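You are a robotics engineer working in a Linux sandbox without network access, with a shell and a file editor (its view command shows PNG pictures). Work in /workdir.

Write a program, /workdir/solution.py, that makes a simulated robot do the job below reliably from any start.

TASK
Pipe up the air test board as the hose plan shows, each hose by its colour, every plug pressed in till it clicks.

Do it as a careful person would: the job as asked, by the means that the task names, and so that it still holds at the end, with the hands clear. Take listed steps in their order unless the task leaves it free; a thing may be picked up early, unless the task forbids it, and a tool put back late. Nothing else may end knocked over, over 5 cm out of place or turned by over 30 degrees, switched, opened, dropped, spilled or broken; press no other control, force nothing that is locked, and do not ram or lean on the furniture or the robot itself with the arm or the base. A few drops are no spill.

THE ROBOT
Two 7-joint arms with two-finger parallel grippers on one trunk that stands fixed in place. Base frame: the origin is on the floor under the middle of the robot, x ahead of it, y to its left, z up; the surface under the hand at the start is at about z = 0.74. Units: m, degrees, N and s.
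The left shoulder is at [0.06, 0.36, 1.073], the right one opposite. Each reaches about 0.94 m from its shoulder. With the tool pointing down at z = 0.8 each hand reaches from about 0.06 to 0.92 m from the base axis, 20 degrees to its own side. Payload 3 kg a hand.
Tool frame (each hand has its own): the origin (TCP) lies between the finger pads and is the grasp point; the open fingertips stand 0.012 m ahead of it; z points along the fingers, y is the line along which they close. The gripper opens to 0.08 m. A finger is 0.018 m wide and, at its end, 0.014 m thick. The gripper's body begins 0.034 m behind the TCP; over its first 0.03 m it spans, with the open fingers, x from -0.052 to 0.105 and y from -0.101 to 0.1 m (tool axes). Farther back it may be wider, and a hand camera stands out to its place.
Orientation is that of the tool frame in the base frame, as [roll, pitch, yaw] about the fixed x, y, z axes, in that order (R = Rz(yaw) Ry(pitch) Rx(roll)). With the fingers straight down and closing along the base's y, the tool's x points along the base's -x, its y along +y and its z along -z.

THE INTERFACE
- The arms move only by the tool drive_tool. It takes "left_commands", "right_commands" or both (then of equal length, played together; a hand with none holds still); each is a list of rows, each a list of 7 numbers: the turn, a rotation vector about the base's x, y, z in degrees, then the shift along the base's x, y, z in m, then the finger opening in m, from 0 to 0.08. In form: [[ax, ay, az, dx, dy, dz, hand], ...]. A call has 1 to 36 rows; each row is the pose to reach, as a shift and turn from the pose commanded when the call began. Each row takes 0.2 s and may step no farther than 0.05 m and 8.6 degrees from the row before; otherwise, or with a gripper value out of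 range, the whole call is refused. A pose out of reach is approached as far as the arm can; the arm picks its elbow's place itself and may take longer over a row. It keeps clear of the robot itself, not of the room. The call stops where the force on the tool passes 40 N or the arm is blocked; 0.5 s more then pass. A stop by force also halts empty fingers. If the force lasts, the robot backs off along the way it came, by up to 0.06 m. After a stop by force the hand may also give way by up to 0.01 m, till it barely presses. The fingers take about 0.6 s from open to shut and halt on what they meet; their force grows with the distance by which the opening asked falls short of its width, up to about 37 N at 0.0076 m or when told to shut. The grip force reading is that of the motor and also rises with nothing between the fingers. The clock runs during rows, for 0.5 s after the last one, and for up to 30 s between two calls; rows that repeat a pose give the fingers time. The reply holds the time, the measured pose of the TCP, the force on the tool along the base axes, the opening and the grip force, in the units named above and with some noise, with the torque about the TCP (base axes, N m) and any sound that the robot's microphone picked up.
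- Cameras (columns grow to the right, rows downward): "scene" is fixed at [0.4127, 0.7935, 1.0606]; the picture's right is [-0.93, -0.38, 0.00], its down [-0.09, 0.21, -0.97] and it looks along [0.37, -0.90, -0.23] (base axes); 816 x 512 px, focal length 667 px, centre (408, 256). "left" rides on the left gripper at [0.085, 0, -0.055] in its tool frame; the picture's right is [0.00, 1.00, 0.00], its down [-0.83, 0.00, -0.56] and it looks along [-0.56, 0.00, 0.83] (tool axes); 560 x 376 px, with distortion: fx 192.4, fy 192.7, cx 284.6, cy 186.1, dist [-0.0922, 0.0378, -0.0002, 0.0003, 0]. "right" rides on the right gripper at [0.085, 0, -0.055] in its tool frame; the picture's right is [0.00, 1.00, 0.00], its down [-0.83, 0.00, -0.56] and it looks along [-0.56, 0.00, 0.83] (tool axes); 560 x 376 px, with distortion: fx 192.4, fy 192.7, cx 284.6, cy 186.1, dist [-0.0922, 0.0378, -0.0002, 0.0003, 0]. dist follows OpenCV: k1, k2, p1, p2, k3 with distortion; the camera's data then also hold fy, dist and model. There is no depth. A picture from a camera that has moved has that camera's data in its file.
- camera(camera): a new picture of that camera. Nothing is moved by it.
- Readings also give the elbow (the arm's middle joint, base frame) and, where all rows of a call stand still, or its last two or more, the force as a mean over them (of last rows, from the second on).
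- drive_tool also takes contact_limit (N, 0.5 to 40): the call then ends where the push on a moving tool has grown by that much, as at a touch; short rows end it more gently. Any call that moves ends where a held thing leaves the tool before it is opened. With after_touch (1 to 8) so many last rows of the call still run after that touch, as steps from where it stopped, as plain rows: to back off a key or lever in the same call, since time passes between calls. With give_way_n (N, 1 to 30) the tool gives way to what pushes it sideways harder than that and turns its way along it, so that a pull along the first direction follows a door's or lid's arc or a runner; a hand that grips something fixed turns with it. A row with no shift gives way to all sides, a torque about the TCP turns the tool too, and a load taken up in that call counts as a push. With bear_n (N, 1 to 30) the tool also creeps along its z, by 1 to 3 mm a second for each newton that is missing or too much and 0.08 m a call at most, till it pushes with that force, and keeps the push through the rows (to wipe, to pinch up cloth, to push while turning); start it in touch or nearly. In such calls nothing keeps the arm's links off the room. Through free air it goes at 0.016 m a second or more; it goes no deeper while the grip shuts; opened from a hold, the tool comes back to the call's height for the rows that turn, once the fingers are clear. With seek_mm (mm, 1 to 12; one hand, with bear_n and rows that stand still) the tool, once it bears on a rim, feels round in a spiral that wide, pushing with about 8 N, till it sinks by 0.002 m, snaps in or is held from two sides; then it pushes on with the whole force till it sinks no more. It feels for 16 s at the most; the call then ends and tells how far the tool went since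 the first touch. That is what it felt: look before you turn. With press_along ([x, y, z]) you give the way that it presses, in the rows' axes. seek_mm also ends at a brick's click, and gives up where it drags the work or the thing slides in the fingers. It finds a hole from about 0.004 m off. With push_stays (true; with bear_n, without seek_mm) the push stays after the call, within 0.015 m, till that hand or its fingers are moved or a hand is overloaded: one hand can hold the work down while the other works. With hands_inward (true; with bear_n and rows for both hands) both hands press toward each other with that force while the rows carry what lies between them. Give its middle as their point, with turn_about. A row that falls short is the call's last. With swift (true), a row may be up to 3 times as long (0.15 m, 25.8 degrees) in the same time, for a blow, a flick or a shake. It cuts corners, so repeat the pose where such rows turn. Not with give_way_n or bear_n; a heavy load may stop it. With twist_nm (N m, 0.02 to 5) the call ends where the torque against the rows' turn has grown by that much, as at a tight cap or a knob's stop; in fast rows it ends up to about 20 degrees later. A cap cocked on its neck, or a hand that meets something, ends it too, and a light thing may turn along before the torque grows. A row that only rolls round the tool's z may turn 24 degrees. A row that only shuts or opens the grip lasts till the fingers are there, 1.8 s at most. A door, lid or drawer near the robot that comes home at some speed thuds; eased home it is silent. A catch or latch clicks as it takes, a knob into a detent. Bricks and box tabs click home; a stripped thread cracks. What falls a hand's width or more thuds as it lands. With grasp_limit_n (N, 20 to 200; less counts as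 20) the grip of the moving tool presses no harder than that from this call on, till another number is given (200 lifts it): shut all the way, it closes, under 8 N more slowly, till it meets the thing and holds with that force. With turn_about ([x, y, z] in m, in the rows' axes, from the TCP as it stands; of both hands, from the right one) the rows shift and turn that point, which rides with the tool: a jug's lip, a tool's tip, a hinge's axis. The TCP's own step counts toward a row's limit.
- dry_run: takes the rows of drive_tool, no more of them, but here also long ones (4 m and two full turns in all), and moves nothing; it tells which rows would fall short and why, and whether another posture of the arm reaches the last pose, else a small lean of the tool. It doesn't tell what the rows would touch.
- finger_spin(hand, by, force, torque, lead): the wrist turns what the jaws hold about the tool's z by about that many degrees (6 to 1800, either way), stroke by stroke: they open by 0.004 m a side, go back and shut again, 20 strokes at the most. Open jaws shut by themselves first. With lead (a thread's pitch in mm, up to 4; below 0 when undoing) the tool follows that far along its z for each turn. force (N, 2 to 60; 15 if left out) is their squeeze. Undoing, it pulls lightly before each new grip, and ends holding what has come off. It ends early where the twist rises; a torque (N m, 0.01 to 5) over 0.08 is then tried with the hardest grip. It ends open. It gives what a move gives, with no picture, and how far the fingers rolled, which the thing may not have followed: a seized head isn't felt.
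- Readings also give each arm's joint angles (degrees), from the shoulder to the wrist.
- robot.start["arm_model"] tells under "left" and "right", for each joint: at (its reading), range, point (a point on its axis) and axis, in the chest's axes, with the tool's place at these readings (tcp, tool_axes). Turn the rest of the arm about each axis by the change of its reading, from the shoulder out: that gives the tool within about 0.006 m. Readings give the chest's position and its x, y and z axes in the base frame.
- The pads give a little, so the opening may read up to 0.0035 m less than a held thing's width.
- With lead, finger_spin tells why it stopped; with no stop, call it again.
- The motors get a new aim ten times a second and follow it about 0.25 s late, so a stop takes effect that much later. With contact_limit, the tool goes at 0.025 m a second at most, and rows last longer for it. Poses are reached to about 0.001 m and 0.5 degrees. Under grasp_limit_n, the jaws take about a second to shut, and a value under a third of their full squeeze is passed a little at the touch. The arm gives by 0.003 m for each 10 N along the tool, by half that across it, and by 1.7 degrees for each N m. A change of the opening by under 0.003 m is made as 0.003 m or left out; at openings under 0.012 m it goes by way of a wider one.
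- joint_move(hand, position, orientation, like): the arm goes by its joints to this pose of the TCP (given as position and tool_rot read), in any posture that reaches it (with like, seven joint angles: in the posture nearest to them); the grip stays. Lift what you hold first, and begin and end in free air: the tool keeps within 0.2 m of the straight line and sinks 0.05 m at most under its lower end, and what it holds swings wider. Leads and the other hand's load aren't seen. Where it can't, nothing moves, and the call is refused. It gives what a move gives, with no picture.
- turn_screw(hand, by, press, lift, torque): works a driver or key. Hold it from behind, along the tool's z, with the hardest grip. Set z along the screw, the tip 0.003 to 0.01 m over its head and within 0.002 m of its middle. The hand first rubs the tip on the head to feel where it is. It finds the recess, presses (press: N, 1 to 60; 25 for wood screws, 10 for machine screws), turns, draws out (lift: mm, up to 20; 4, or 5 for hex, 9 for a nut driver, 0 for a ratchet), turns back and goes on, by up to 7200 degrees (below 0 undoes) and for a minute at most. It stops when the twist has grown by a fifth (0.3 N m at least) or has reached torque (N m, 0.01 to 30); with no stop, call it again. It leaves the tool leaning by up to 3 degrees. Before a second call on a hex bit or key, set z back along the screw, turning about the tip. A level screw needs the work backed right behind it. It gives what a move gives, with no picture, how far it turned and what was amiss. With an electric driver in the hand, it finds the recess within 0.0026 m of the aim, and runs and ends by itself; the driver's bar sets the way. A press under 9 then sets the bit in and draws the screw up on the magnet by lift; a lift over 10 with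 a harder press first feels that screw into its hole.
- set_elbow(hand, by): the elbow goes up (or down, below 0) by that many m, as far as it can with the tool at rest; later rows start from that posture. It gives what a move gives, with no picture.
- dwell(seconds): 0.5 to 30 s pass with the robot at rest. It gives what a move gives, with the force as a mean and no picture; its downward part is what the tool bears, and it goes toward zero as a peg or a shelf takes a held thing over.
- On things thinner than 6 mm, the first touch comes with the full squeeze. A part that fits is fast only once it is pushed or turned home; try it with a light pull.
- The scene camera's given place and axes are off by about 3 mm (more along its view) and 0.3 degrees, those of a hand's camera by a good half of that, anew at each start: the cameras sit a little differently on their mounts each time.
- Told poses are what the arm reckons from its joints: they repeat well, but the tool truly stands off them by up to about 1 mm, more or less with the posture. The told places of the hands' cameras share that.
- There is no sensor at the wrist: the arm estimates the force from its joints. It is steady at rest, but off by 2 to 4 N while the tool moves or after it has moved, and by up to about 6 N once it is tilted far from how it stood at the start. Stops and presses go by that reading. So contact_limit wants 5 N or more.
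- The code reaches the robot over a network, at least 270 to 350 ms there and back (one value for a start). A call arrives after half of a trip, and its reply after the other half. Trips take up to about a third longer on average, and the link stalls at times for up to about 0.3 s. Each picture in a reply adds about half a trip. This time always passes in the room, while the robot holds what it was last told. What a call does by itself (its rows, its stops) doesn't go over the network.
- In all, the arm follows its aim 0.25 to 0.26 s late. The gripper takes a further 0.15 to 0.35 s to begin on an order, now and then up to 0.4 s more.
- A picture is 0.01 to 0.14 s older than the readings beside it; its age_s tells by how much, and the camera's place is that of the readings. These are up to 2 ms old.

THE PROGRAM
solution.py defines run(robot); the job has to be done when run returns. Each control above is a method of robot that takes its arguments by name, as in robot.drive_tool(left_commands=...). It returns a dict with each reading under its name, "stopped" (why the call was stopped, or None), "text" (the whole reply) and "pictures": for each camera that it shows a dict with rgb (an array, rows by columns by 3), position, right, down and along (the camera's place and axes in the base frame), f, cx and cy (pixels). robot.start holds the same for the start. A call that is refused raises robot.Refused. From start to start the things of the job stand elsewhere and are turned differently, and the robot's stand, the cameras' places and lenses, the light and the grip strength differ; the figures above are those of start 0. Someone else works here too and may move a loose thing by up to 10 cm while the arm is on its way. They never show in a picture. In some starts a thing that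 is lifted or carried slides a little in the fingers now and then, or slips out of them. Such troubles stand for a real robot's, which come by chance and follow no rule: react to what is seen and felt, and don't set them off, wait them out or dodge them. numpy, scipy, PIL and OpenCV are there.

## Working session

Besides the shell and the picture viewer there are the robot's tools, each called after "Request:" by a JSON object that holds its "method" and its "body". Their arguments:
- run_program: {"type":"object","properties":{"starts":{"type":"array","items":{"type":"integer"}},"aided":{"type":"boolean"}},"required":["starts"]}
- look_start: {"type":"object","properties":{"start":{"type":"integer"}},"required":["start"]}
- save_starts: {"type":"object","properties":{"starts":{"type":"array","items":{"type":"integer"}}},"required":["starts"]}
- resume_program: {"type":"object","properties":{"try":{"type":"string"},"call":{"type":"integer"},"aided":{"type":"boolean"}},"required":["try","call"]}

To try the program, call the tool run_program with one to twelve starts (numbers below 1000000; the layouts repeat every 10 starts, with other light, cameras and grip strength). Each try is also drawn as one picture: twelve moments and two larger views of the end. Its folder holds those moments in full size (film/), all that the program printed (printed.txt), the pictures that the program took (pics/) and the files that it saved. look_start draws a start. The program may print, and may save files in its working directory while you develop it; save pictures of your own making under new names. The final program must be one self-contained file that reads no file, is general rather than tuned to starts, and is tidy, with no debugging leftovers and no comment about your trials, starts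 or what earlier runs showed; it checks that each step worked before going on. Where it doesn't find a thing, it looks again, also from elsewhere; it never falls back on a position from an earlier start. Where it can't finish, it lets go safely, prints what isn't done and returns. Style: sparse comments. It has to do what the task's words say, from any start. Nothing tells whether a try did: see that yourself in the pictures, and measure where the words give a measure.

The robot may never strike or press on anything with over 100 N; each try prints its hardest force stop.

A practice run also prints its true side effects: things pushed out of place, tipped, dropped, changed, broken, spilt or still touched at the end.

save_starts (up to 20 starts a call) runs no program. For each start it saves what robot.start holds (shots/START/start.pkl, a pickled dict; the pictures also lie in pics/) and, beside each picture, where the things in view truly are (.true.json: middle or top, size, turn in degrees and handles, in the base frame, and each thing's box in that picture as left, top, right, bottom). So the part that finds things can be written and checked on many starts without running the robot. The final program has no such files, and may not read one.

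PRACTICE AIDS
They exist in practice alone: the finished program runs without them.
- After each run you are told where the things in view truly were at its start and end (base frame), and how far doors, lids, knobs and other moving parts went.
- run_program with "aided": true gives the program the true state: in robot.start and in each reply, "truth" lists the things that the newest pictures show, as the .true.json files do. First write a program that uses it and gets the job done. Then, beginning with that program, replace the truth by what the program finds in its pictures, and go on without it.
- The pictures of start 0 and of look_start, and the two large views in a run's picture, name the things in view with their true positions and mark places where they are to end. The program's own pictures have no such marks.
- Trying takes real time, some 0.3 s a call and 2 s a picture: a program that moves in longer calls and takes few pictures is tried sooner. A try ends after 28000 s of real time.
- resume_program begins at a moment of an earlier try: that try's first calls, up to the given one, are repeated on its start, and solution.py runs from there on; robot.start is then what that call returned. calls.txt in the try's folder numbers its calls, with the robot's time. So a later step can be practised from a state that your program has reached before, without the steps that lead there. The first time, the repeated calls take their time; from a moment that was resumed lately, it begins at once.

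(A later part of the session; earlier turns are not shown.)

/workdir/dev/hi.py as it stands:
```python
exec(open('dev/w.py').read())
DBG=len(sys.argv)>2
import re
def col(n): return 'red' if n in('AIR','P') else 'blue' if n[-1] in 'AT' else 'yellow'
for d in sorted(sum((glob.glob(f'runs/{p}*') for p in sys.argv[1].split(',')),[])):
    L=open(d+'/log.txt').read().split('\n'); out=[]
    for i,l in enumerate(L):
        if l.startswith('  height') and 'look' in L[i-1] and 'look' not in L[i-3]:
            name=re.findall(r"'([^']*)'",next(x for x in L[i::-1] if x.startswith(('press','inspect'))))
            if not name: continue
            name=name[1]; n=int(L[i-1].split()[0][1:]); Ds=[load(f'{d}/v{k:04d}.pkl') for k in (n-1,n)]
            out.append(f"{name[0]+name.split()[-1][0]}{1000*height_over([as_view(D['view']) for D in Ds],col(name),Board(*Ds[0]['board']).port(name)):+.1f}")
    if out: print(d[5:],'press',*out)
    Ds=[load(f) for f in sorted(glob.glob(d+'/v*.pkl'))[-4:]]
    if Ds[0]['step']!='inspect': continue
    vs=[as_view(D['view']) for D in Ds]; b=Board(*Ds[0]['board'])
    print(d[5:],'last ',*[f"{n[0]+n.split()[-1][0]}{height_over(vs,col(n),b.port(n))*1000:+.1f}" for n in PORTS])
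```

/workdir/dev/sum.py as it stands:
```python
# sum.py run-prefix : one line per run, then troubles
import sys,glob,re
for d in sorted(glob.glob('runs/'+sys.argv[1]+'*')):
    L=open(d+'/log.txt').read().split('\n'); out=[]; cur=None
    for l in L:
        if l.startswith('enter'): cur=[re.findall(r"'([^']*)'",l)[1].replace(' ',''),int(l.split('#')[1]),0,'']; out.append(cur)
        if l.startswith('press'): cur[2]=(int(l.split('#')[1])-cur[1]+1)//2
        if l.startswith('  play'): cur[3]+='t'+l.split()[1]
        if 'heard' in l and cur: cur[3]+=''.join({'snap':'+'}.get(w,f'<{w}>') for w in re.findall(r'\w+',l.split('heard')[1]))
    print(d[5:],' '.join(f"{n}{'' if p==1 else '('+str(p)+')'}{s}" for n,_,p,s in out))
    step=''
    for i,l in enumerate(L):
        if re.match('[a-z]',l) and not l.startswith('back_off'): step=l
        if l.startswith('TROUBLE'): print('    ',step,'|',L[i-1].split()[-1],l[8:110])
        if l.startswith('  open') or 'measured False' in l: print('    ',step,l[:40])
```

Request:
{"method": "run_program", "body": {"starts": [70,71,72,73,74,75,77,78,83,84,86,89]}}

```text
start 70: the program ran to its end; ended at 1001 s after 341 calls; force stops 0; side effects: none; picture: runs/039_start70/film.png
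truly, at the start (base frame, m): blue air hose middle [0.643, 0.302, 0.743]; blue hose plug middle [0.678, 0.207, 0.747], turned 31.0 degrees; blue hose plug middle [0.71, 0.226, 0.747], turned -150.0 degrees; blue air hose middle [0.732, -0.446, 0.743]; blue hose plug middle [0.703, -0.349, 0.747], turned 6.0 degrees; blue hose plug middle [0.741, -0.345, 0.747], turned -175.0 degrees; blue air hose middle [0.807, -0.415, 0.743]; blue hose plug middle [0.783, -0.317, 0.747], turned 3.0 degrees; blue hose plug middle [0.821, -0.315, 0.747], turned -178.0 degrees; yellow air hose middle [0.643, -0.453, 0.743]; yellow hose plug middle [0.613, -0.356, 0.747], turned -179.0 degrees; yellow hose plug middle [0.651, -0.352, 0.747], turned -176.0 degrees; yellow air hose middle [0.769, 0.268, 0.743]; yellow hose plug middle [0.765, 0.167, 0.747], turned 10.0 degrees; yellow hose plug middle [0.803, 0.172, 0.747], turned -173.0 degrees; yellow air hose middle [0.877, 0.311, 0.743]
truly, at the end (base frame, m): blue air hose middle [0.76, 0.029, 0.852]; blue hose plug middle [0.706, -0.054, 0.808], turned -100.0 degrees; blue hose plug middle [0.812, 0.086, 0.808], turned 154.0 degrees; blue air hose middle [0.782, -0.118, 0.84]; blue hose plug middle [0.812, -0.034, 0.808], turned 25.0 degrees; blue hose plug middle [0.706, -0.166, 0.808], turned -67.0 degrees; blue air hose middle [0.792, -0.089, 0.842]; blue hose plug middle [0.812, -0.154, 0.808], turned 27.0 degrees; blue hose plug middle [0.706, -0.11, 0.808], turned -68.0 degrees; yellow air hose middle [0.756, -0.141, 0.859]; yellow hose plug middle [0.664, -0.166, 0.808], turned -92.0 degrees; yellow hose plug middle [0.812, -0.076, 0.808], turned 29.0 degrees; yellow air hose middle [0.769, -0.118, 0.862]; yellow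 hose plug middle [0.664, -0.11, 0.808], turned 174.0 degrees; yellow hose plug middle [0.812, -0.196, 0.808], turned -117.0 degrees; yellow air hose middle [0.774, -0.033, 0.845]

start 71: the program ran to its end; ended at 1059 s after 365 calls; force stops 0; side effects: none; picture: runs/039_start71/film.png
truly, at the start (base frame, m): blue air hose middle [0.663, 0.309, 0.743]; blue hose plug middle [0.666, 0.208, 0.747], turned 13.0 degrees; blue hose plug middle [0.703, 0.216, 0.747], turned -168.0 degrees; blue air hose middle [0.681, -0.43, 0.744]; blue hose plug middle [0.709, -0.334, 0.747], turned 154.0 degrees; blue hose plug middle [0.737, -0.345, 0.747], turned 154.0 degrees; blue air hose middle [0.849, -0.392, 0.743]; blue hose plug middle [0.848, -0.291, 0.747], turned -10.0 degrees; blue hose plug middle [0.885, -0.298, 0.747], turned 169.0 degrees; yellow air hose middle [0.641, -0.405, 0.744]; yellow hose plug middle [0.618, -0.304, 0.747], turned 5.0 degrees; yellow hose plug middle [0.65, -0.309, 0.747], turned 6.0 degrees; yellow air hose middle [0.796, 0.31, 0.743]; yellow hose plug middle [0.761, 0.215, 0.747], turned -7.0 degrees; yellow hose plug middle [0.798, 0.209, 0.747], turned 169.0 degrees; yellow air hose middle [0.862, 0.265, 0.743]
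truly, at the end (base frame, m): blue air hose middle [0.794, -0.123, 0.823]; blue hose plug middle [0.812, -0.034, 0.808], turned -61.0 degrees; blue hose plug middle [0.706, -0.166, 0.808], turned 162.0 degrees; blue air hose middle [0.753, -0.163, 0.867]; blue hose plug middle [0.706, -0.11, 0.808], turned -111.0 degrees; blue hose plug middle [0.812, -0.154, 0.808], turned 17.0 degrees; blue air hose middle [0.797, -0.017, 0.838]; blue hose plug middle [0.706, -0.054, 0.808], turned -8.0 degrees; blue hose plug middle [0.812, 0.086, 0.808], turned -68.0 degrees; yellow air hose middle [0.736, -0.167, 0.879]; yellow hose plug middle [0.664, -0.11, 0.808], turned -97.0 degrees; yellow hose plug middle [0.812, -0.196, 0.808], turned 19.0 degrees; yellow air hose middle [0.748, -0.101, 0.872]; yellow hose plug middle [0.664, -0.166, 0.808], turned 167.0 degrees; yellow hose plug middle [0.812, -0.076, 0.808], turned -101.0 degrees; yellow air hose middle [0.773, -0.036, 0.842]

start 72: the program ran to its end; ended at 1102 s after 373 calls; force stops 0; side effects: none; picture: runs/039_start72/film.png
truly, at the start (base frame, m): blue air hose middle [0.685, 0.319, 0.743]; blue hose plug middle [0.666, 0.219, 0.747], turned 0.0 degrees; blue hose plug middle [0.704, 0.219, 0.747], turned 179.0 degrees; blue air hose middle [0.723, -0.425, 0.743]; blue hose plug middle [0.702, -0.325, 0.747], turned 1.0 degrees; blue hose plug middle [0.74, -0.325, 0.747], turned -180.0 degrees; blue air hose middle [0.859, -0.424, 0.743]; blue hose plug middle [0.853, -0.322, 0.747], turned -7.0 degrees; blue hose plug middle [0.89, -0.327, 0.747], turned 172.0 degrees; yellow air hose middle [0.636, -0.396, 0.743]; yellow hose plug middle [0.616, -0.296, 0.747],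 turned 175.0 degrees; yellow hose plug middle [0.654, -0.296, 0.747], turned 178.0 degrees; yellow air hose middle [0.777, 0.27, 0.743]; yellow hose plug middle [0.746, 0.174, 0.747], turned -6.0 degrees; yellow hose plug middle [0.783, 0.168, 0.747], turned 171.0 degrees; yellow air hose middle [0.854, 0.281, 0.743]
truly, at the end (base frame, m): blue air hose middle [0.764, 0.024, 0.852]; blue hose plug middle [0.706, -0.054, 0.808], turned -103.0 degrees; blue hose plug middle [0.812, 0.086, 0.808], turned 150.0 degrees; blue air hose middle [0.752, -0.071, 0.832]; blue hose plug middle [0.812, -0.034, 0.808], turned 32.0 degrees; blue hose plug middle [0.706, -0.166, 0.808], turned -56.0 degrees; blue air hose middle [0.787, -0.096, 0.823]; blue hose plug middle [0.812, -0.154, 0.808], turned 37.0 degrees; blue hose plug middle [0.706, -0.11, 0.808], turned -81.0 degrees; yellow air hose middle [0.757, -0.142, 0.854]; yellow hose plug middle [0.664, -0.166, 0.808], turned -92.0 degrees; yellow hose plug middle [0.812, -0.076, 0.808], turned 30.0 degrees; yellow air hose middle [0.767, -0.123, 0.868]; yellow hose plug middle [0.664, -0.11, 0.808], turned 162.0 degrees; yellow hose plug middle [0.812, -0.196, 0.808], turned -120.0 degrees; yellow air hose middle [0.771, -0.033, 0.834]

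start 73: the program ran to its end; ended at 1103 s after 388 calls; force stops 0; side effects: none; picture: runs/039_start73/film.png
truly, at the start (base frame, m): blue air hose middle [0.69, 0.296, 0.743]; blue hose plug middle [0.664, 0.198, 0.747], turned -4.0 degrees; blue hose plug middle [0.702, 0.196, 0.747], turned 175.0 degrees; blue air hose middle [0.719, -0.393, 0.743]; blue hose plug middle [0.701, -0.287, 0.747], turned 3.0 degrees; blue hose plug middle [0.739, -0.3, 0.747], turned -176.0 degrees; blue air hose middle [0.823, -0.433, 0.746]; blue hose plug middle [0.809, -0.336, 0.747], turned -168.0 degrees; blue hose plug middle [0.846, -0.336, 0.748], turned -177.0 degrees; yellow air hose middle [0.632, -0.423, 0.743]; yellow hose plug middle [0.616, -0.323, 0.747], turned 173.0 degrees; yellow hose plug middle [0.654, -0.324, 0.747], turned 176.0 degrees; yellow air hose middle [0.768, 0.303, 0.743]; yellow hose plug middle [0.757, 0.202, 0.747], turned 7.0 degrees; yellow hose plug middle [0.795, 0.205, 0.747], turned -176.0 degrees; yellow air hose middle [0.852, 0.295, 0.743]
truly, at the end (base frame, m): blue air hose middle [0.759, 0.028, 0.849]; blue hose plug middle [0.706, -0.054, 0.808], turned -103.0 degrees; blue hose plug middle [0.812, 0.086, 0.808], turned 153.0 degrees; blue air hose middle [0.792, -0.117, 0.837]; blue hose plug middle [0.812, -0.034, 0.808], turned 20.0 degrees; blue hose plug middle [0.706, -0.166, 0.808], turned -68.0 degrees; blue air hose middle [0.785, -0.1, 0.828]; blue hose plug middle [0.706, -0.11, 0.808], turned -12.0 degrees; blue hose plug middle [0.812, -0.154, 0.808], turned -146.0 degrees; yellow air hose middle [0.757, -0.144, 0.852]; yellow hose plug middle [0.664, -0.166, 0.808], turned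 -100.0 degrees; yellow hose plug middle [0.812, -0.076, 0.808], turned 40.0 degrees; yellow air hose middle [0.768, -0.115, 0.856]; yellow hose plug middle [0.664, -0.11, 0.808], turned 170.0 degrees; yellow hose plug middle [0.812, -0.196, 0.808], turned -103.0 degrees; yellow air hose middle [0.773, -0.035, 0.856]

start 74: the program ran to its end; ended at 986 s after 339 calls; force stops 0; side effects: none; picture: runs/039_start74/film.png
truly, at the start (base frame, m): blue air hose middle [0.702, 0.344, 0.743]; blue hose plug middle [0.656, 0.254, 0.747], turned -16.0 degrees; blue hose plug middle [0.692, 0.243, 0.747], turned 163.0 degrees; blue air hose middle [0.735, -0.393, 0.743]; blue hose plug middle [0.7, -0.297, 0.747], turned 10.0 degrees; blue hose plug middle [0.738, -0.291, 0.747], turned -172.0 degrees; blue air hose middle [0.836, -0.328, 0.743]; blue hose plug middle [0.872, -0.233, 0.747], turned -31.0 degrees; blue hose plug middle [0.905, -0.253, 0.747], turned 148.0 degrees; yellow air hose middle [0.663, -0.385, 0.743]; yellow hose plug middle [0.622, -0.293, 0.747], turned -172.0 degrees; yellow hose plug middle [0.659, -0.284, 0.747], turned -170.0 degrees; yellow air hose middle [0.787, 0.352, 0.743]; yellow hose plug middle [0.752, 0.257, 0.747], turned -7.0 degrees; yellow hose plug middle [0.79, 0.25, 0.747], turned 169.0 degrees; yellow air hose middle [0.88, 0.319, 0.743]
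truly, at the end (base frame, m): blue air hose middle [0.757, 0.081, 0.845]; blue hose plug middle [0.706, -0.004, 0.808], turned -108.0 degrees; blue hose plug middle [0.812, 0.136, 0.808], turned 158.0 degrees; blue air hose middle [0.798, -0.08, 0.833]; blue hose plug middle [0.706, -0.116, 0.808], turned 16.0 degrees; blue hose plug middle [0.812, 0.016, 0.808], turned -86.0 degrees; blue air hose middle [0.791, -0.038, 0.838]; blue hose plug middle [0.812, -0.104, 0.808], turned 34.0 degrees; blue hose plug middle [0.706, -0.06, 0.808], turned -68.0 degrees; yellow air hose middle [0.756, -0.094, 0.85]; yellow hose plug middle [0.664, -0.116, 0.808], turned -96.0 degrees; yellow hose plug middle [0.812, -0.026, 0.808], turned 43.0 degrees; yellow air hose middle [0.769, -0.067, 0.858]; yellow hose plug middle [0.664, -0.06, 0.808], turned 175.0 degrees; yellow hose plug middle [0.812, -0.146, 0.808], turned -115.0 degrees; yellow air hose middle [0.772, 0.017, 0.858]

start 75: the program ran to its end; ended at 1050 s after 360 calls; force stops 1, the hardest at 40 N; side effects: none; picture: runs/039_start75/film.png
truly, at the start (base frame, m): blue air hose middle [0.646, 0.312, 0.743]; blue hose plug middle [0.646, 0.211, 0.747], turned 11.0 degrees; blue hose plug middle [0.683, 0.219, 0.747], turned -170.0 degrees; blue air hose middle [0.691, -0.407, 0.743]; blue hose plug middle [0.687, -0.305, 0.747], turned -8.0 degrees; blue hose plug middle [0.725, -0.311, 0.747], turned 171.0 degrees; blue air hose middle [0.824, -0.388, 0.743]; blue hose plug middle [0.79, -0.293, 0.747], turned 9.0 degrees; blue hose plug middle [0.828, -0.287, 0.747], turned -172.0 degrees; yellow air hose middle [0.576, -0.41, 0.743]; yellow hose plug middle [0.562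, -0.31, 0.747], turned 172.0 degrees; yellow hose plug middle [0.6, -0.312, 0.747], turned 175.0 degrees; yellow air hose middle [0.746, 0.315, 0.743]; yellow hose plug middle [0.758, 0.214, 0.747], turned 19.0 degrees; yellow hose plug middle [0.794, 0.225, 0.747], turned -164.0 degrees; yellow air hose middle [0.848, 0.275, 0.743]
truly, at the end (base frame, m): blue air hose middle [0.758, 0.028, 0.853]; blue hose plug middle [0.706, -0.054, 0.808], turned -103.0 degrees; blue hose plug middle [0.812, 0.086, 0.808], turned 151.0 degrees; blue air hose middle [0.753, -0.07, 0.836]; blue hose plug middle [0.812, -0.034, 0.808], turned 20.0 degrees; blue hose plug middle [0.706, -0.166, 0.808], turned -56.0 degrees; blue air hose middle [0.788, -0.087, 0.85]; blue hose plug middle [0.812, -0.154, 0.808], turned 26.0 degrees; blue hose plug middle [0.706, -0.11, 0.808], turned -74.0 degrees; yellow air hose middle [0.736, -0.169, 0.877]; yellow hose plug middle [0.664, -0.11, 0.808], turned -94.0 degrees; yellow hose plug middle [0.812, -0.196, 0.808], turned 12.0 degrees; yellow air hose middle [0.739, -0.088, 0.838]; yellow hose plug middle [0.664, -0.166, 0.808], turned 173.0 degrees; yellow hose plug middle [0.812, -0.076, 0.808], turned -104.0 degrees; yellow air hose middle [0.775, -0.034, 0.853]
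Trying again: stopped in row 3

start 77: the program ran to its end; ended at 1156 s after 416 calls; force stops 0; side effects: none; picture: runs/039_start77/film.png
truly, at the start (base frame, m): blue air hose middle [0.67, 0.375, 0.743]; blue hose plug middle [0.667, 0.274, 0.747], turned 10.0 degrees; blue hose plug middle [0.705, 0.281, 0.747], turned -171.0 degrees; blue air hose middle [0.673, -0.294, 0.745]; blue hose plug middle [0.699, -0.197, 0.747], turned 153.0 degrees; blue hose plug middle [0.735, -0.211, 0.747], turned 155.0 degrees; blue air hose middle [0.811, -0.295, 0.743]; blue hose plug middle [0.828, -0.195, 0.747], turned -20.0 degrees; blue hose plug middle [0.864, -0.208, 0.747], turned 159.0 degrees; yellow air hose middle [0.665, -0.315, 0.745]; yellow hose plug middle [0.595, -0.245, 0.747], turned 32.0 degrees; yellow hose plug middle [0.621, -0.223, 0.747], turned 18.0 degrees; yellow air hose middle [0.775, 0.417, 0.743]; yellow hose plug middle [0.759, 0.317, 0.747], turned 4.0 degrees; yellow hose plug middle [0.797, 0.318, 0.747], turned -179.0 degrees; yellow air hose middle [0.869, 0.391, 0.743]
truly, at the end (base frame, m): blue air hose middle [0.733, 0.018, 0.838]; blue hose plug middle [0.706, -0.066, 0.808], turned -84.0 degrees; blue hose plug middle [0.812, 0.066, 0.808], turned 161.0 degrees; blue air hose middle [0.753, -0.062, 0.869]; blue hose plug middle [0.706, -0.01, 0.808], turned -102.0 degrees; blue hose plug middle [0.812, -0.054, 0.808], turned 24.0 degrees; blue air hose middle [0.797, 0.085, 0.832]; blue hose plug middle [0.706, 0.046, 0.808], turned -13.0 degrees; blue hose plug middle [0.812, 0.186, 0.808], turned -72.0 degrees; yellow air hose middle [0.738, -0.065, 0.881]; yellow hose plug middle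 [0.664, -0.01, 0.808], turned -94.0 degrees; yellow hose plug middle [0.812, -0.096, 0.808], turned 16.0 degrees; yellow air hose middle [0.772, -0.047, 0.832]; yellow hose plug middle [0.812, 0.024, 0.808], turned -150.0 degrees; yellow hose plug middle [0.664, -0.066, 0.808], turned -123.0 degrees; yellow air hose middle [0.773, 0.066, 0.839]
Trying again: the plug is not home in SLIDE BACK
Trying again: the plug is not home in 2 A

start 78: the program ran to its end; ended at 1003 s after 339 calls; force stops 0; side effects: none; picture: runs/039_start78/film.png
truly, at the start (base frame, m): blue air hose middle [0.723, 0.229, 0.743]; blue hose plug middle [0.677, 0.14, 0.747], turned 161.0 degrees; blue hose plug middle [0.712, 0.128, 0.747], turned 162.0 degrees; blue air hose middle [0.706, -0.492, 0.743]; blue hose plug middle [0.705, -0.391, 0.747], turned -10.0 degrees; blue hose plug middle [0.743, -0.398, 0.747], turned 169.0 degrees; blue air hose middle [0.787, -0.463, 0.743]; blue hose plug middle [0.812, -0.365, 0.747], turned -25.0 degrees; blue hose plug middle [0.847, -0.381, 0.747], turned 154.0 degrees; yellow air hose middle [0.6, -0.447, 0.743]; yellow hose plug middle [0.617, -0.348, 0.747], turned 154.0 degrees; yellow hose plug middle [0.653, -0.361, 0.747], turned 157.0 degrees; yellow air hose middle [0.791, 0.223, 0.743]; yellow hose plug middle [0.76, 0.126, 0.747], turned -5.0 degrees; yellow hose plug middle [0.798, 0.123, 0.747], turned 173.0 degrees; yellow air hose middle [0.852, 0.238, 0.743]
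truly, at the end (base frame, m): blue air hose middle [0.746, -0.021, 0.822]; blue hose plug middle [0.706, -0.104, 0.808], turned -105.0 degrees; blue hose plug middle [0.812, 0.036, 0.808], turned 155.0 degrees; blue air hose middle [0.752, -0.124, 0.834]; blue hose plug middle [0.812, -0.084, 0.808], turned 26.0 degrees; blue hose plug middle [0.706, -0.216, 0.808], turned -72.0 degrees; blue air hose middle [0.792, -0.149, 0.825]; blue hose plug middle [0.812, -0.204, 0.808], turned 36.0 degrees; blue hose plug middle [0.706, -0.16, 0.808], turned -81.0 degrees; yellow air hose middle [0.756, -0.19, 0.855]; yellow hose plug middle [0.664, -0.216, 0.808], turned -89.0 degrees; yellow hose plug middle [0.812, -0.126, 0.808], turned 30.0 degrees; yellow air hose middle [0.767, -0.171, 0.867]; yellow hose plug middle [0.664, -0.16, 0.808], turned 170.0 degrees; yellow hose plug middle [0.812, -0.246, 0.808], turned -119.0 degrees; yellow air hose middle [0.75, -0.057, 0.886]

start 83: the program ran to its end; ended at 971 s after 334 calls; force stops 0; side effects: none; picture: runs/039_start83/film.png
truly, at the start (base frame, m): blue air hose middle [0.69, 0.296, 0.743]; blue hose plug middle [0.664, 0.198, 0.747], turned -4.0 degrees; blue hose plug middle [0.702, 0.196, 0.747], turned 175.0 degrees; blue air hose middle [0.719, -0.393, 0.743]; blue hose plug middle [0.701, -0.287, 0.747], turned 3.0 degrees; blue hose plug middle [0.739, -0.3, 0.747], turned -176.0 degrees; blue air hose middle [0.823, -0.433, 0.746]; blue hose plug middle [0.809, -0.336, 0.747], turned -168.0 degrees; blue hose plug middle [0.846, -0.336, 0.748], turned -177.0 degrees; yellow air hose middle [0.632, -0.423, 0.743]; yellow hose plug middle [0.616, -0.323, 0.747],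 turned 173.0 degrees; yellow hose plug middle [0.654, -0.324, 0.747], turned 176.0 degrees; yellow air hose middle [0.768, 0.303, 0.743]; yellow hose plug middle [0.757, 0.202, 0.747], turned 7.0 degrees; yellow hose plug middle [0.795, 0.205, 0.747], turned -176.0 degrees; yellow air hose middle [0.852, 0.295, 0.743]
truly, at the end (base frame, m): blue air hose middle [0.757, 0.029, 0.852]; blue hose plug middle [0.706, -0.054, 0.808], turned -105.0 degrees; blue hose plug middle [0.812, 0.086, 0.808], turned 151.0 degrees; blue air hose middle [0.748, -0.069, 0.837]; blue hose plug middle [0.812, -0.034, 0.808], turned 32.0 degrees; blue hose plug middle [0.706, -0.166, 0.808], turned -60.0 degrees; blue air hose middle [0.791, -0.102, 0.827]; blue hose plug middle [0.706, -0.11, 0.808], turned -20.0 degrees; blue hose plug middle [0.812, -0.154, 0.808], turned -146.0 degrees; yellow air hose middle [0.756, -0.143, 0.859]; yellow hose plug middle [0.664, -0.166, 0.808], turned -96.0 degrees; yellow hose plug middle [0.812, -0.076, 0.808], turned 43.0 degrees; yellow air hose middle [0.768, -0.118, 0.861]; yellow hose plug middle [0.664, -0.11, 0.808], turned 170.0 degrees; yellow hose plug middle [0.812, -0.196, 0.808], turned -106.0 degrees; yellow air hose middle [0.772, -0.03, 0.833]

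start 84: the program ran to its end; ended at 1002 s after 338 calls; force stops 0; side effects: none; picture: runs/039_start84/film.png
truly, at the start (base frame, m): blue air hose middle [0.702, 0.344, 0.743]; blue hose plug middle [0.656, 0.254, 0.747], turned -16.0 degrees; blue hose plug middle [0.692, 0.243, 0.747], turned 163.0 degrees; blue air hose middle [0.735, -0.393, 0.743]; blue hose plug middle [0.7, -0.297, 0.747], turned 10.0 degrees; blue hose plug middle [0.738, -0.291, 0.747], turned -172.0 degrees; blue air hose middle [0.836, -0.328, 0.743]; blue hose plug middle [0.872, -0.233, 0.747], turned -31.0 degrees; blue hose plug middle [0.905, -0.253, 0.747], turned 148.0 degrees; yellow air hose middle [0.663, -0.385, 0.743]; yellow hose plug middle [0.622, -0.293, 0.747], turned -172.0 degrees; yellow hose plug middle [0.659, -0.284, 0.747], turned -170.0 degrees; yellow air hose middle [0.787, 0.352, 0.743]; yellow hose plug middle [0.752, 0.257, 0.747], turned -7.0 degrees; yellow hose plug middle [0.79, 0.25, 0.747], turned 169.0 degrees; yellow air hose middle [0.88, 0.319, 0.743]
truly, at the end (base frame, m): blue air hose middle [0.762, 0.086, 0.834]; blue hose plug middle [0.706, -0.004, 0.808], turned -105.0 degrees; blue hose plug middle [0.812, 0.136, 0.808], turned 156.0 degrees; blue air hose middle [0.8, -0.081, 0.837]; blue hose plug middle [0.706, -0.116, 0.808], turned 6.0 degrees; blue hose plug middle [0.812, 0.016, 0.808], turned -76.0 degrees; blue air hose middle [0.793, -0.039, 0.844]; blue hose plug middle [0.812, -0.104, 0.808], turned 26.0 degrees; blue hose plug middle [0.706, -0.06, 0.808], turned -66.0 degrees; yellow air hose middle [0.756, -0.092, 0.856]; yellow hose plug middle [0.664, -0.116, 0.808], turned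 -95.0 degrees; yellow hose plug middle [0.812, -0.026, 0.808], turned 40.0 degrees; yellow air hose middle [0.767, -0.066, 0.857]; yellow hose plug middle [0.664, -0.06, 0.808], turned 170.0 degrees; yellow hose plug middle [0.812, -0.146, 0.808], turned -105.0 degrees; yellow air hose middle [0.772, 0.015, 0.857]

start 86: the program ran to its end; ended at 1076 s after 378 calls; force stops 0; side effects: none; picture: runs/039_start86/film.png
truly, at the start (base frame, m): blue air hose middle [0.703, 0.381, 0.743]; blue hose plug middle [0.677, 0.283, 0.747], turned -4.0 degrees; blue hose plug middle [0.714, 0.28, 0.747], turned 175.0 degrees; blue air hose middle [0.688, -0.356, 0.743]; blue hose plug middle [0.662, -0.257, 0.747], turned 4.0 degrees; blue hose plug middle [0.7, -0.255, 0.747], turned -177.0 degrees; blue air hose middle [0.832, -0.399, 0.743]; blue hose plug middle [0.779, -0.312, 0.747], turned 21.0 degrees; blue hose plug middle [0.815, -0.299, 0.747], turned -160.0 degrees; yellow air hose middle [0.545, -0.331, 0.743]; yellow hose plug middle [0.574, -0.234, 0.747], turned -28.0 degrees; yellow hose plug middle [0.608, -0.251, 0.747], turned -27.0 degrees; yellow air hose middle [0.774, 0.334, 0.743]; yellow hose plug middle [0.751, 0.235, 0.747], turned -1.0 degrees; yellow hose plug middle [0.789, 0.233, 0.747], turned 176.0 degrees; yellow air hose middle [0.833, 0.359, 0.743]
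truly, at the end (base frame, m): blue air hose middle [0.743, 0.091, 0.824]; blue hose plug middle [0.706, -0.004, 0.808], turned -109.0 degrees; blue hose plug middle [0.812, 0.136, 0.808], turned 161.0 degrees; blue air hose middle [0.792, -0.065, 0.872]; blue hose plug middle [0.812, 0.016, 0.808], turned -111.0 degrees; blue hose plug middle [0.706, -0.116, 0.808], turned 7.0 degrees; blue air hose middle [0.792, -0.04, 0.854]; blue hose plug middle [0.812, -0.104, 0.808], turned 34.0 degrees; blue hose plug middle [0.706, -0.06, 0.808], turned -69.0 degrees; yellow air hose middle [0.735, -0.118, 0.878]; yellow hose plug middle [0.664, -0.06, 0.808], turned -91.0 degrees; yellow hose plug middle [0.812, -0.146, 0.808], turned 14.0 degrees; yellow air hose middle [0.719, -0.034, 0.843]; yellow hose plug middle [0.664, -0.116, 0.808], turned 177.0 degrees; yellow hose plug middle [0.812, -0.026, 0.808], turned -101.0 degrees; yellow air hose middle [0.773, 0.017, 0.858]

start 89: the program ran to its end; ended at 1658 s after 568 calls; force stops 0; side effects: none; picture: runs/039_start89/film.png
truly, at the start (base frame, m): blue air hose middle [0.678, 0.269, 0.743]; blue hose plug middle [0.672, 0.168, 0.747], turned 8.0 degrees; blue hose plug middle [0.71, 0.174, 0.747], turned -173.0 degrees; blue air hose middle [0.669, -0.443, 0.743]; blue hose plug middle [0.675, -0.342, 0.747], turned -14.0 degrees; blue hose plug middle [0.712, -0.351, 0.747], turned 165.0 degrees; blue air hose middle [0.834, -0.409, 0.743]; blue hose plug middle [0.776, -0.326, 0.747], turned 25.0 degrees; blue hose plug middle [0.811, -0.31, 0.747], turned -157.0 degrees; yellow air hose middle [0.599, -0.387, 0.743]; yellow hose plug middle [0.56, -0.294, 0.747], turned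 -173.0 degrees; yellow hose plug middle [0.597, -0.286, 0.747], turned -171.0 degrees; yellow air hose middle [0.763, 0.325, 0.744]; yellow hose plug middle [0.757, 0.225, 0.747], turned -176.0 degrees; yellow hose plug middle [0.776, 0.226, 0.747], turned 180.0 degrees; yellow air hose middle [0.801, 0.333, 0.744]
truly, at the end (base frame, m): blue air hose middle [0.788, -0.124, 0.823]; blue hose plug middle [0.812, -0.034, 0.808], turned -68.0 degrees; blue hose plug middle [0.706, -0.166, 0.808], turned 174.0 degrees; blue air hose middle [0.772, -0.082, 0.862]; blue hose plug middle [0.706, -0.11, 0.808], turned -81.0 degrees; blue hose plug middle [0.812, -0.154, 0.808], turned 150.0 degrees; blue air hose middle [0.795, -0.018, 0.837]; blue hose plug middle [0.706, -0.054, 0.808], turned -19.0 degrees; blue hose plug middle [0.812, 0.086, 0.808], turned -70.0 degrees; yellow air hose middle [0.76, -0.144, 0.841]; yellow hose plug middle [0.664, -0.166, 0.808], turned -95.0 degrees; yellow hose plug middle [0.812, -0.076, 0.808], turned 41.0 degrees; yellow air hose middle [0.769, -0.032, 0.862]; yellow hose plug middle [0.664, -0.054, 0.808], turned -46.0 degrees; yellow hose plug middle [0.812, 0.044, 0.808], turned 80.0 degrees; yellow air hose middle [0.768, -0.116, 0.856]
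Trying again: this grip does not bring the plug into port 2 A
Trying again: the right hand missed its plug
Trying again: this grip does not bring the plug into port GATE BACK
Trying again: this grip does not bring the plug into port GATE BACK
Trying again: this grip does not bring the plug into port GATE BACK
Trying again: this grip does not bring the plug into port GATE BACK
```

```bash
cd /workdir; python3 dev/hi.py 039 | grep last; python3 dev/sum.py 039 | cut -c1-260; grep -n "stopped" runs/039_*/log.txt | sed -E 's/ q\[[^]]*\]//g' | cut -c1-260
```

```text
039_start70 last  SO-1.2 SB+0.0 GO-0.5 PO-1.3 PB+0.1 GB-0.4 1A-0.5 2A-0.2 3A+0.3 1B-0.6 2B-0.5 3B-0.7 AA-0.8 PP-0.5
039_start71 last  SO-0.7 SB-0.7 GO-0.5 PO-1.0 PB-0.6 GB-0.2 1A-0.6 2A-1.0 3A-0.8 1B-0.8 2B-1.1 3B-0.9 AA-0.8 PP-0.4
039_start72 last  SO+0.0 SB-0.4 GO-0.1 PO-0.8 PB-0.1 GB-0.1 1A-0.3 2A-0.5 3A-0.1 1B-0.4 2B-0.6 3B-0.2 AA-0.3 PP-0.5
039_start73 last  SO-0.1 SB-0.6 GO-1.0 PO-1.0 PB-0.5 GB-0.8 1A-1.0 2A-0.7 3A+0.1 1B-0.7 2B-0.9 3B-0.4 AA-0.2 PP-1.2
039_start74 last  SO+0.0 SB-0.0 GO+0.1 PO-0.6 PB+0.1 GB+0.3 1A+0.3 2A+0.4 3A+0.4 1B-0.1 2B-0.3 3B-0.3 AA+0.0 PP+0.2
039_start75 last  SO-0.1 SB+0.0 GO+0.3 PO+0.0 PB+0.3 GB+0.4 1A+0.1 2A-0.4 3A+0.6 1B-0.2 2B-0.5 3B-0.1 AA-0.3 PP-0.0
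039_start77 last  SO+0.1 SB-0.8 GO-0.4 PO-1.0 PB-0.6 GB-0.3 1A-1.0 2A-1.0 3A-0.5 1B-0.7 2B-1.1 3B-0.5 AA-0.7 PP-0.8
039_start78 last  SO-0.9 SB-0.5 GO-0.3 PO-0.4 PB+0.1 GB-0.5 1A-0.0 2A-0.3 3A+0.5 1B-0.6 2B-0.8 3B+0.6 AA-0.3 PP-0.6
039_start83 last  SO-0.4 SB-1.0 GO-0.6 PO-1.3 PB-0.9 GB-0.4 1A-0.2 2A-0.9 3A+0.1 1B-1.0 2B-0.7 3B-0.3 AA-0.2 PP-0.6
039_start84 last  SO-0.3 SB-0.6 GO-0.3 PO-0.8 PB-0.2 GB-0.5 1A-0.3 2A-0.1 3A+0.2 1B-0.4 2B-0.5 3B-0.2 AA-0.3 PP-0.4
039_start86 last  SO+0.0 SB-0.3 GO+0.1 PO-0.2 PB-0.1 GB+0.0 1A+0.1 2A-0.1 3A+0.2 1B-0.2 2B-0.6 3B-0.5 AA-0.3 PP-0.1
039_start89 last  SO+0.7 SB-0.7 GO-0.0 PO+0.1 PB+0.3 GB+0.5 1A+0.4 2A+0.0 3A+0.6 1B-0.2 2B-0.2 3B-0.2 AA-0.1 PP+0.2
039_start70 SLIDEOUT+ 3A+ SLIDEBACK+ 3B+ GATEOUT+ 1A+ PUSHEROUT+ 2A+ PUSHERBACK+ 2B+ GATEBACK+ 1B+ AIR+ P+
     pivot ['right'] after #75   measured False at [-5.7  0.  14.7] ang
     inspect [] after #333   open set()
039_start71 SLIDEOUT+ 3A+ SLIDEBACK+ 3B+ GATEOUT+ 1A(0) 1A+ PUSHEROUT+ 2A+ PUSHERBACK+ 2B+ GATEBACK GATEBACK+ 1B+ AIR+ P+
     insert ['right', 'PUSHER OUT'] after #173   measured False at [-1.  0. 12.] angle 
     inspect [] after #357   open set()
039_start72 SLIDEOUT+ 3A+ SLIDEBACK+ 3B+ GATEOUT+ 1A+ PUSHEROUT+ 2A+ PUSHERBACK(0) PUSHERBACK+ 2B+ GATEBACK GATEBACK GATEBACK(0) GATEBACK(2)+ 1B+ AIR+ P+
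     press ['left', 'GATE BACK'] after #272   measured False at [-6.4 -0.3 16.1] ang
     inspect [] after #365   open set()
039_start73 SLIDEOUT+ 3A+ SLIDEBACK+ 3B+ GATEOUT+ 1A+ PUSHEROUT+ 2A+ PUSHERBACK(0) PUSHERBACK(0) PUSHERBACK(0) PUSHERBACK+ 2B+ GATEBACK GATEBACK GATEBACK(0) GATEBACK(2)+ 1B+ AIR+ P+
     insert ['right', 'PUSHER OUT'] after #168   measured False at [-1.  0. 12.] angle 
     press ['left', 'GATE BACK'] after #287   measured False at [-6.8 -1.4 15.5] ang
     inspect [] after #380   open set()
039_start74 SLIDEOUT+ 3A+ SLIDEBACK+ 3B+ GATEOUT+ 1A+ PUSHEROUT+ 2A+ PUSHERBACK+ 2B+ GATEBACK+ 1B+ AIR+ P+
     insert ['right', 'PUSHER OUT'] after #167   measured False at [-1.  0. 12.] angle 
     inspect [] after #331   open set()
039_start75 SLIDEOUT+<pop> SLIDEOUT+ 3A+ SLIDEBACK+ 3B+ GATEOUT+ 1A(0) 1A+ PUSHEROUT+ 2A+ PUSHERBACK+ 2B+ GATEBACK+ 1B+ AIR+ P+
     press ['right', 'SLIDE OUT'] after #36 | #38 stopped in row 3 (right hand): the force on the tool passed its limit at 40 N (the readings are from a
     inspect [] after #65   open {'GATE BACK', 'GATE OUT', 'PUSHER
     inspect [] after #352   open set()
039_start77 SLIDEOUT+ 3A+ SLIDEBACK SLIDEBACKt1.1 SLIDEBACK(2)+ 3B+ GATEOUT+ 1A+ PUSHEROUT+ 2At0.4+<pop> 2A+ PUSHERBACK+ 2B+ GATEBACK+ 1B+ AIR+ P(0) P+
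     press ['left', 'SLIDE BACK'] after #88 | #104 the plug is not home in SLIDE BACK
     press ['left', '2 A'] after #223 | #236 the plug is not home in 2 A
     inspect [] after #258   open {'P', 'PUSHER BACK', '2 B', 'AIR'
     inspect [] after #408   open set()
039_start78 SLIDEOUT+ 3A+ SLIDEBACK+ 3B+ GATEOUT+ 1A+ PUSHEROUT+ 2A+ PUSHERBACK+ 2B+ GATEBACK+ 1B+ AIR+ P+
     inspect [] after #331   open set()
039_start83 SLIDEOUT+ 3A+ SLIDEBACK+ 3B+ GATEOUT+ 1A+ PUSHEROUT+ 2A+ PUSHERBACK+ 2B+ GATEBACK+ 1B+ AIR+ P+
     inspect [] after #326   open set()
039_start84 SLIDEOUT+ 3A+ SLIDEBACK+ 3B+ GATEOUT+ 1A+ PUSHEROUT+ 2A+ PUSHERBACK+ 2B+ GATEBACK+ 1B+ AIR+ P+
     inspect [] after #330   open set()
039_start86 SLIDEOUT+ 3A+ SLIDEBACK+ 3B+ GATEOUT+ 1A+ PUSHEROUT+ 2A+ PUSHERBACK+ 2B+ GATEBACK GATEBACK GATEBACK(0) GATEBACK(2)t0.5+ 1B+ AIR+ P+
     insert ['right', 'PUSHER OUT'] after #165   measured False at [-1.  0. 12.] angle 
     insert ['right', 'PUSHER OUT'] after #165   measured False at [-1.  0. 12.] angle 
     pivot ['left'] after #262   measured False at [-5.7  0.  14.7] ang
     inspect [] after #370   open set()
039_start89 SLIDEOUT+ 3A+ SLIDEBACK+ 3B+ GATEOUT+ 1A+<thud> PUSHEROUT+<pop><thud><thud> PUSHEROUT+ 2A+ PUSHERBACK+ 2B+<thud> GATEBACKt0.6+ 1B+ AIR+ P+
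     pivot ['left'] after #199 | #206 this grip does not bring the plug into port 2 A
     unplug ['PUSHER OUT'] after #209 | #215 the right hand missed its plug
     insert ['left', '2 A'] after #248   measured False at [-1.  0. 12.] angle 
     inspect [] after #268   open {'1 B', 'PUSHER BACK', '2 B', 'P'
     pivot ['left'] after #346   measured False at [-6.  0. 15.] angle 
     pivot ['left'] after #346   measured False at [-6.  0. 15.] angle 
     pivot ['left'] after #346   measured False at [-6.  0. 15.] angle 
     pivot ['left'] after #346   measured False at [-6.  0. 15.] angle 
     pivot ['left'] after #346 | #361 this grip does not bring the plug into port GATE BACK
     pivot ['left'] after #373   measured False at [-6.  0. 15.] angle 
     pivot ['left'] after #373   measured False at [-6.  0. 15.] angle 
     pivot ['left'] after #373   measured False at [-6.  0. 15.] angle 
     pivot ['left'] after #373   measured False at [-6.  0. 15.] angle 
     pivot ['left'] after #373 | #388 this grip does not bring the plug into port GATE BACK
     pivot ['left'] after #402   measured False at [-6.  0. 15.] angle 
     pivot ['left'] after #402   measured False at [-6.  0. 15.] angle 
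     pivot ['left'] after #402   measured False at [-6.  0. 15.] angle 
     pivot ['left'] after #402   measured False at [-6.  0. 15.] angle 
     pivot ['left'] after #402 | #417 this grip does not bring the plug into port GATE BACK
     hoist ['left'] after #421 | #424 this grip does not bring the plug into port GATE BACK
     pivot ['left'] after #445   measured False at [-5.7  0.  14.7] ang
     pivot ['left'] after #445   measured False at [-5.7  0.  14.7] ang
     pivot ['left'] after #445   measured False at [-5.7  0.  14.7] ang
     pivot ['left'] after #445   measured False at [-5.7  0.  14.7] ang
     pivot ['left'] after #445 | #460 this grip does not bring the plug into port GATE BACK
     inspect [] after #560   open set()
runs/039_start75/log.txt:48:  #38 t95 gap47 room3 need211 r [803.8 -37.6 820. ] y25 l17 F[-1  0  2] w13.0 stopped in row 3 (right hand): the force on the tool passed its limit at 40 N (the readings are from after the stop); the commanded pose is now the measur
runs/039_start75/log.txt:50:TROUBLE stopped in row 3 (right hand): the force on the tool passed its limit at 40 N (the readings are from after the stop); the commanded pose is now the measured one
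runs/039_start86/log.txt:54:  #43 t103 gap16 room12 need200 l [790.8  39.5 897. ] y-25 l17 F[ 3 -3 -4] w23.6 stopped in row 3 (left hand): the force on the tool changed by as much as was asked; the commanded pose now lies on the row's line, as far along as the
runs/039_start89/log.txt:53:  #42 t102 gap17 room10 need200 r [794.7 -56.  893.9] y25 l14 F[ 3  1 -2] w23.9 stopped in row 3 (right hand): the force on the tool changed by as much as was asked; the commanded pose now lies on the row's line, as far along as the
```

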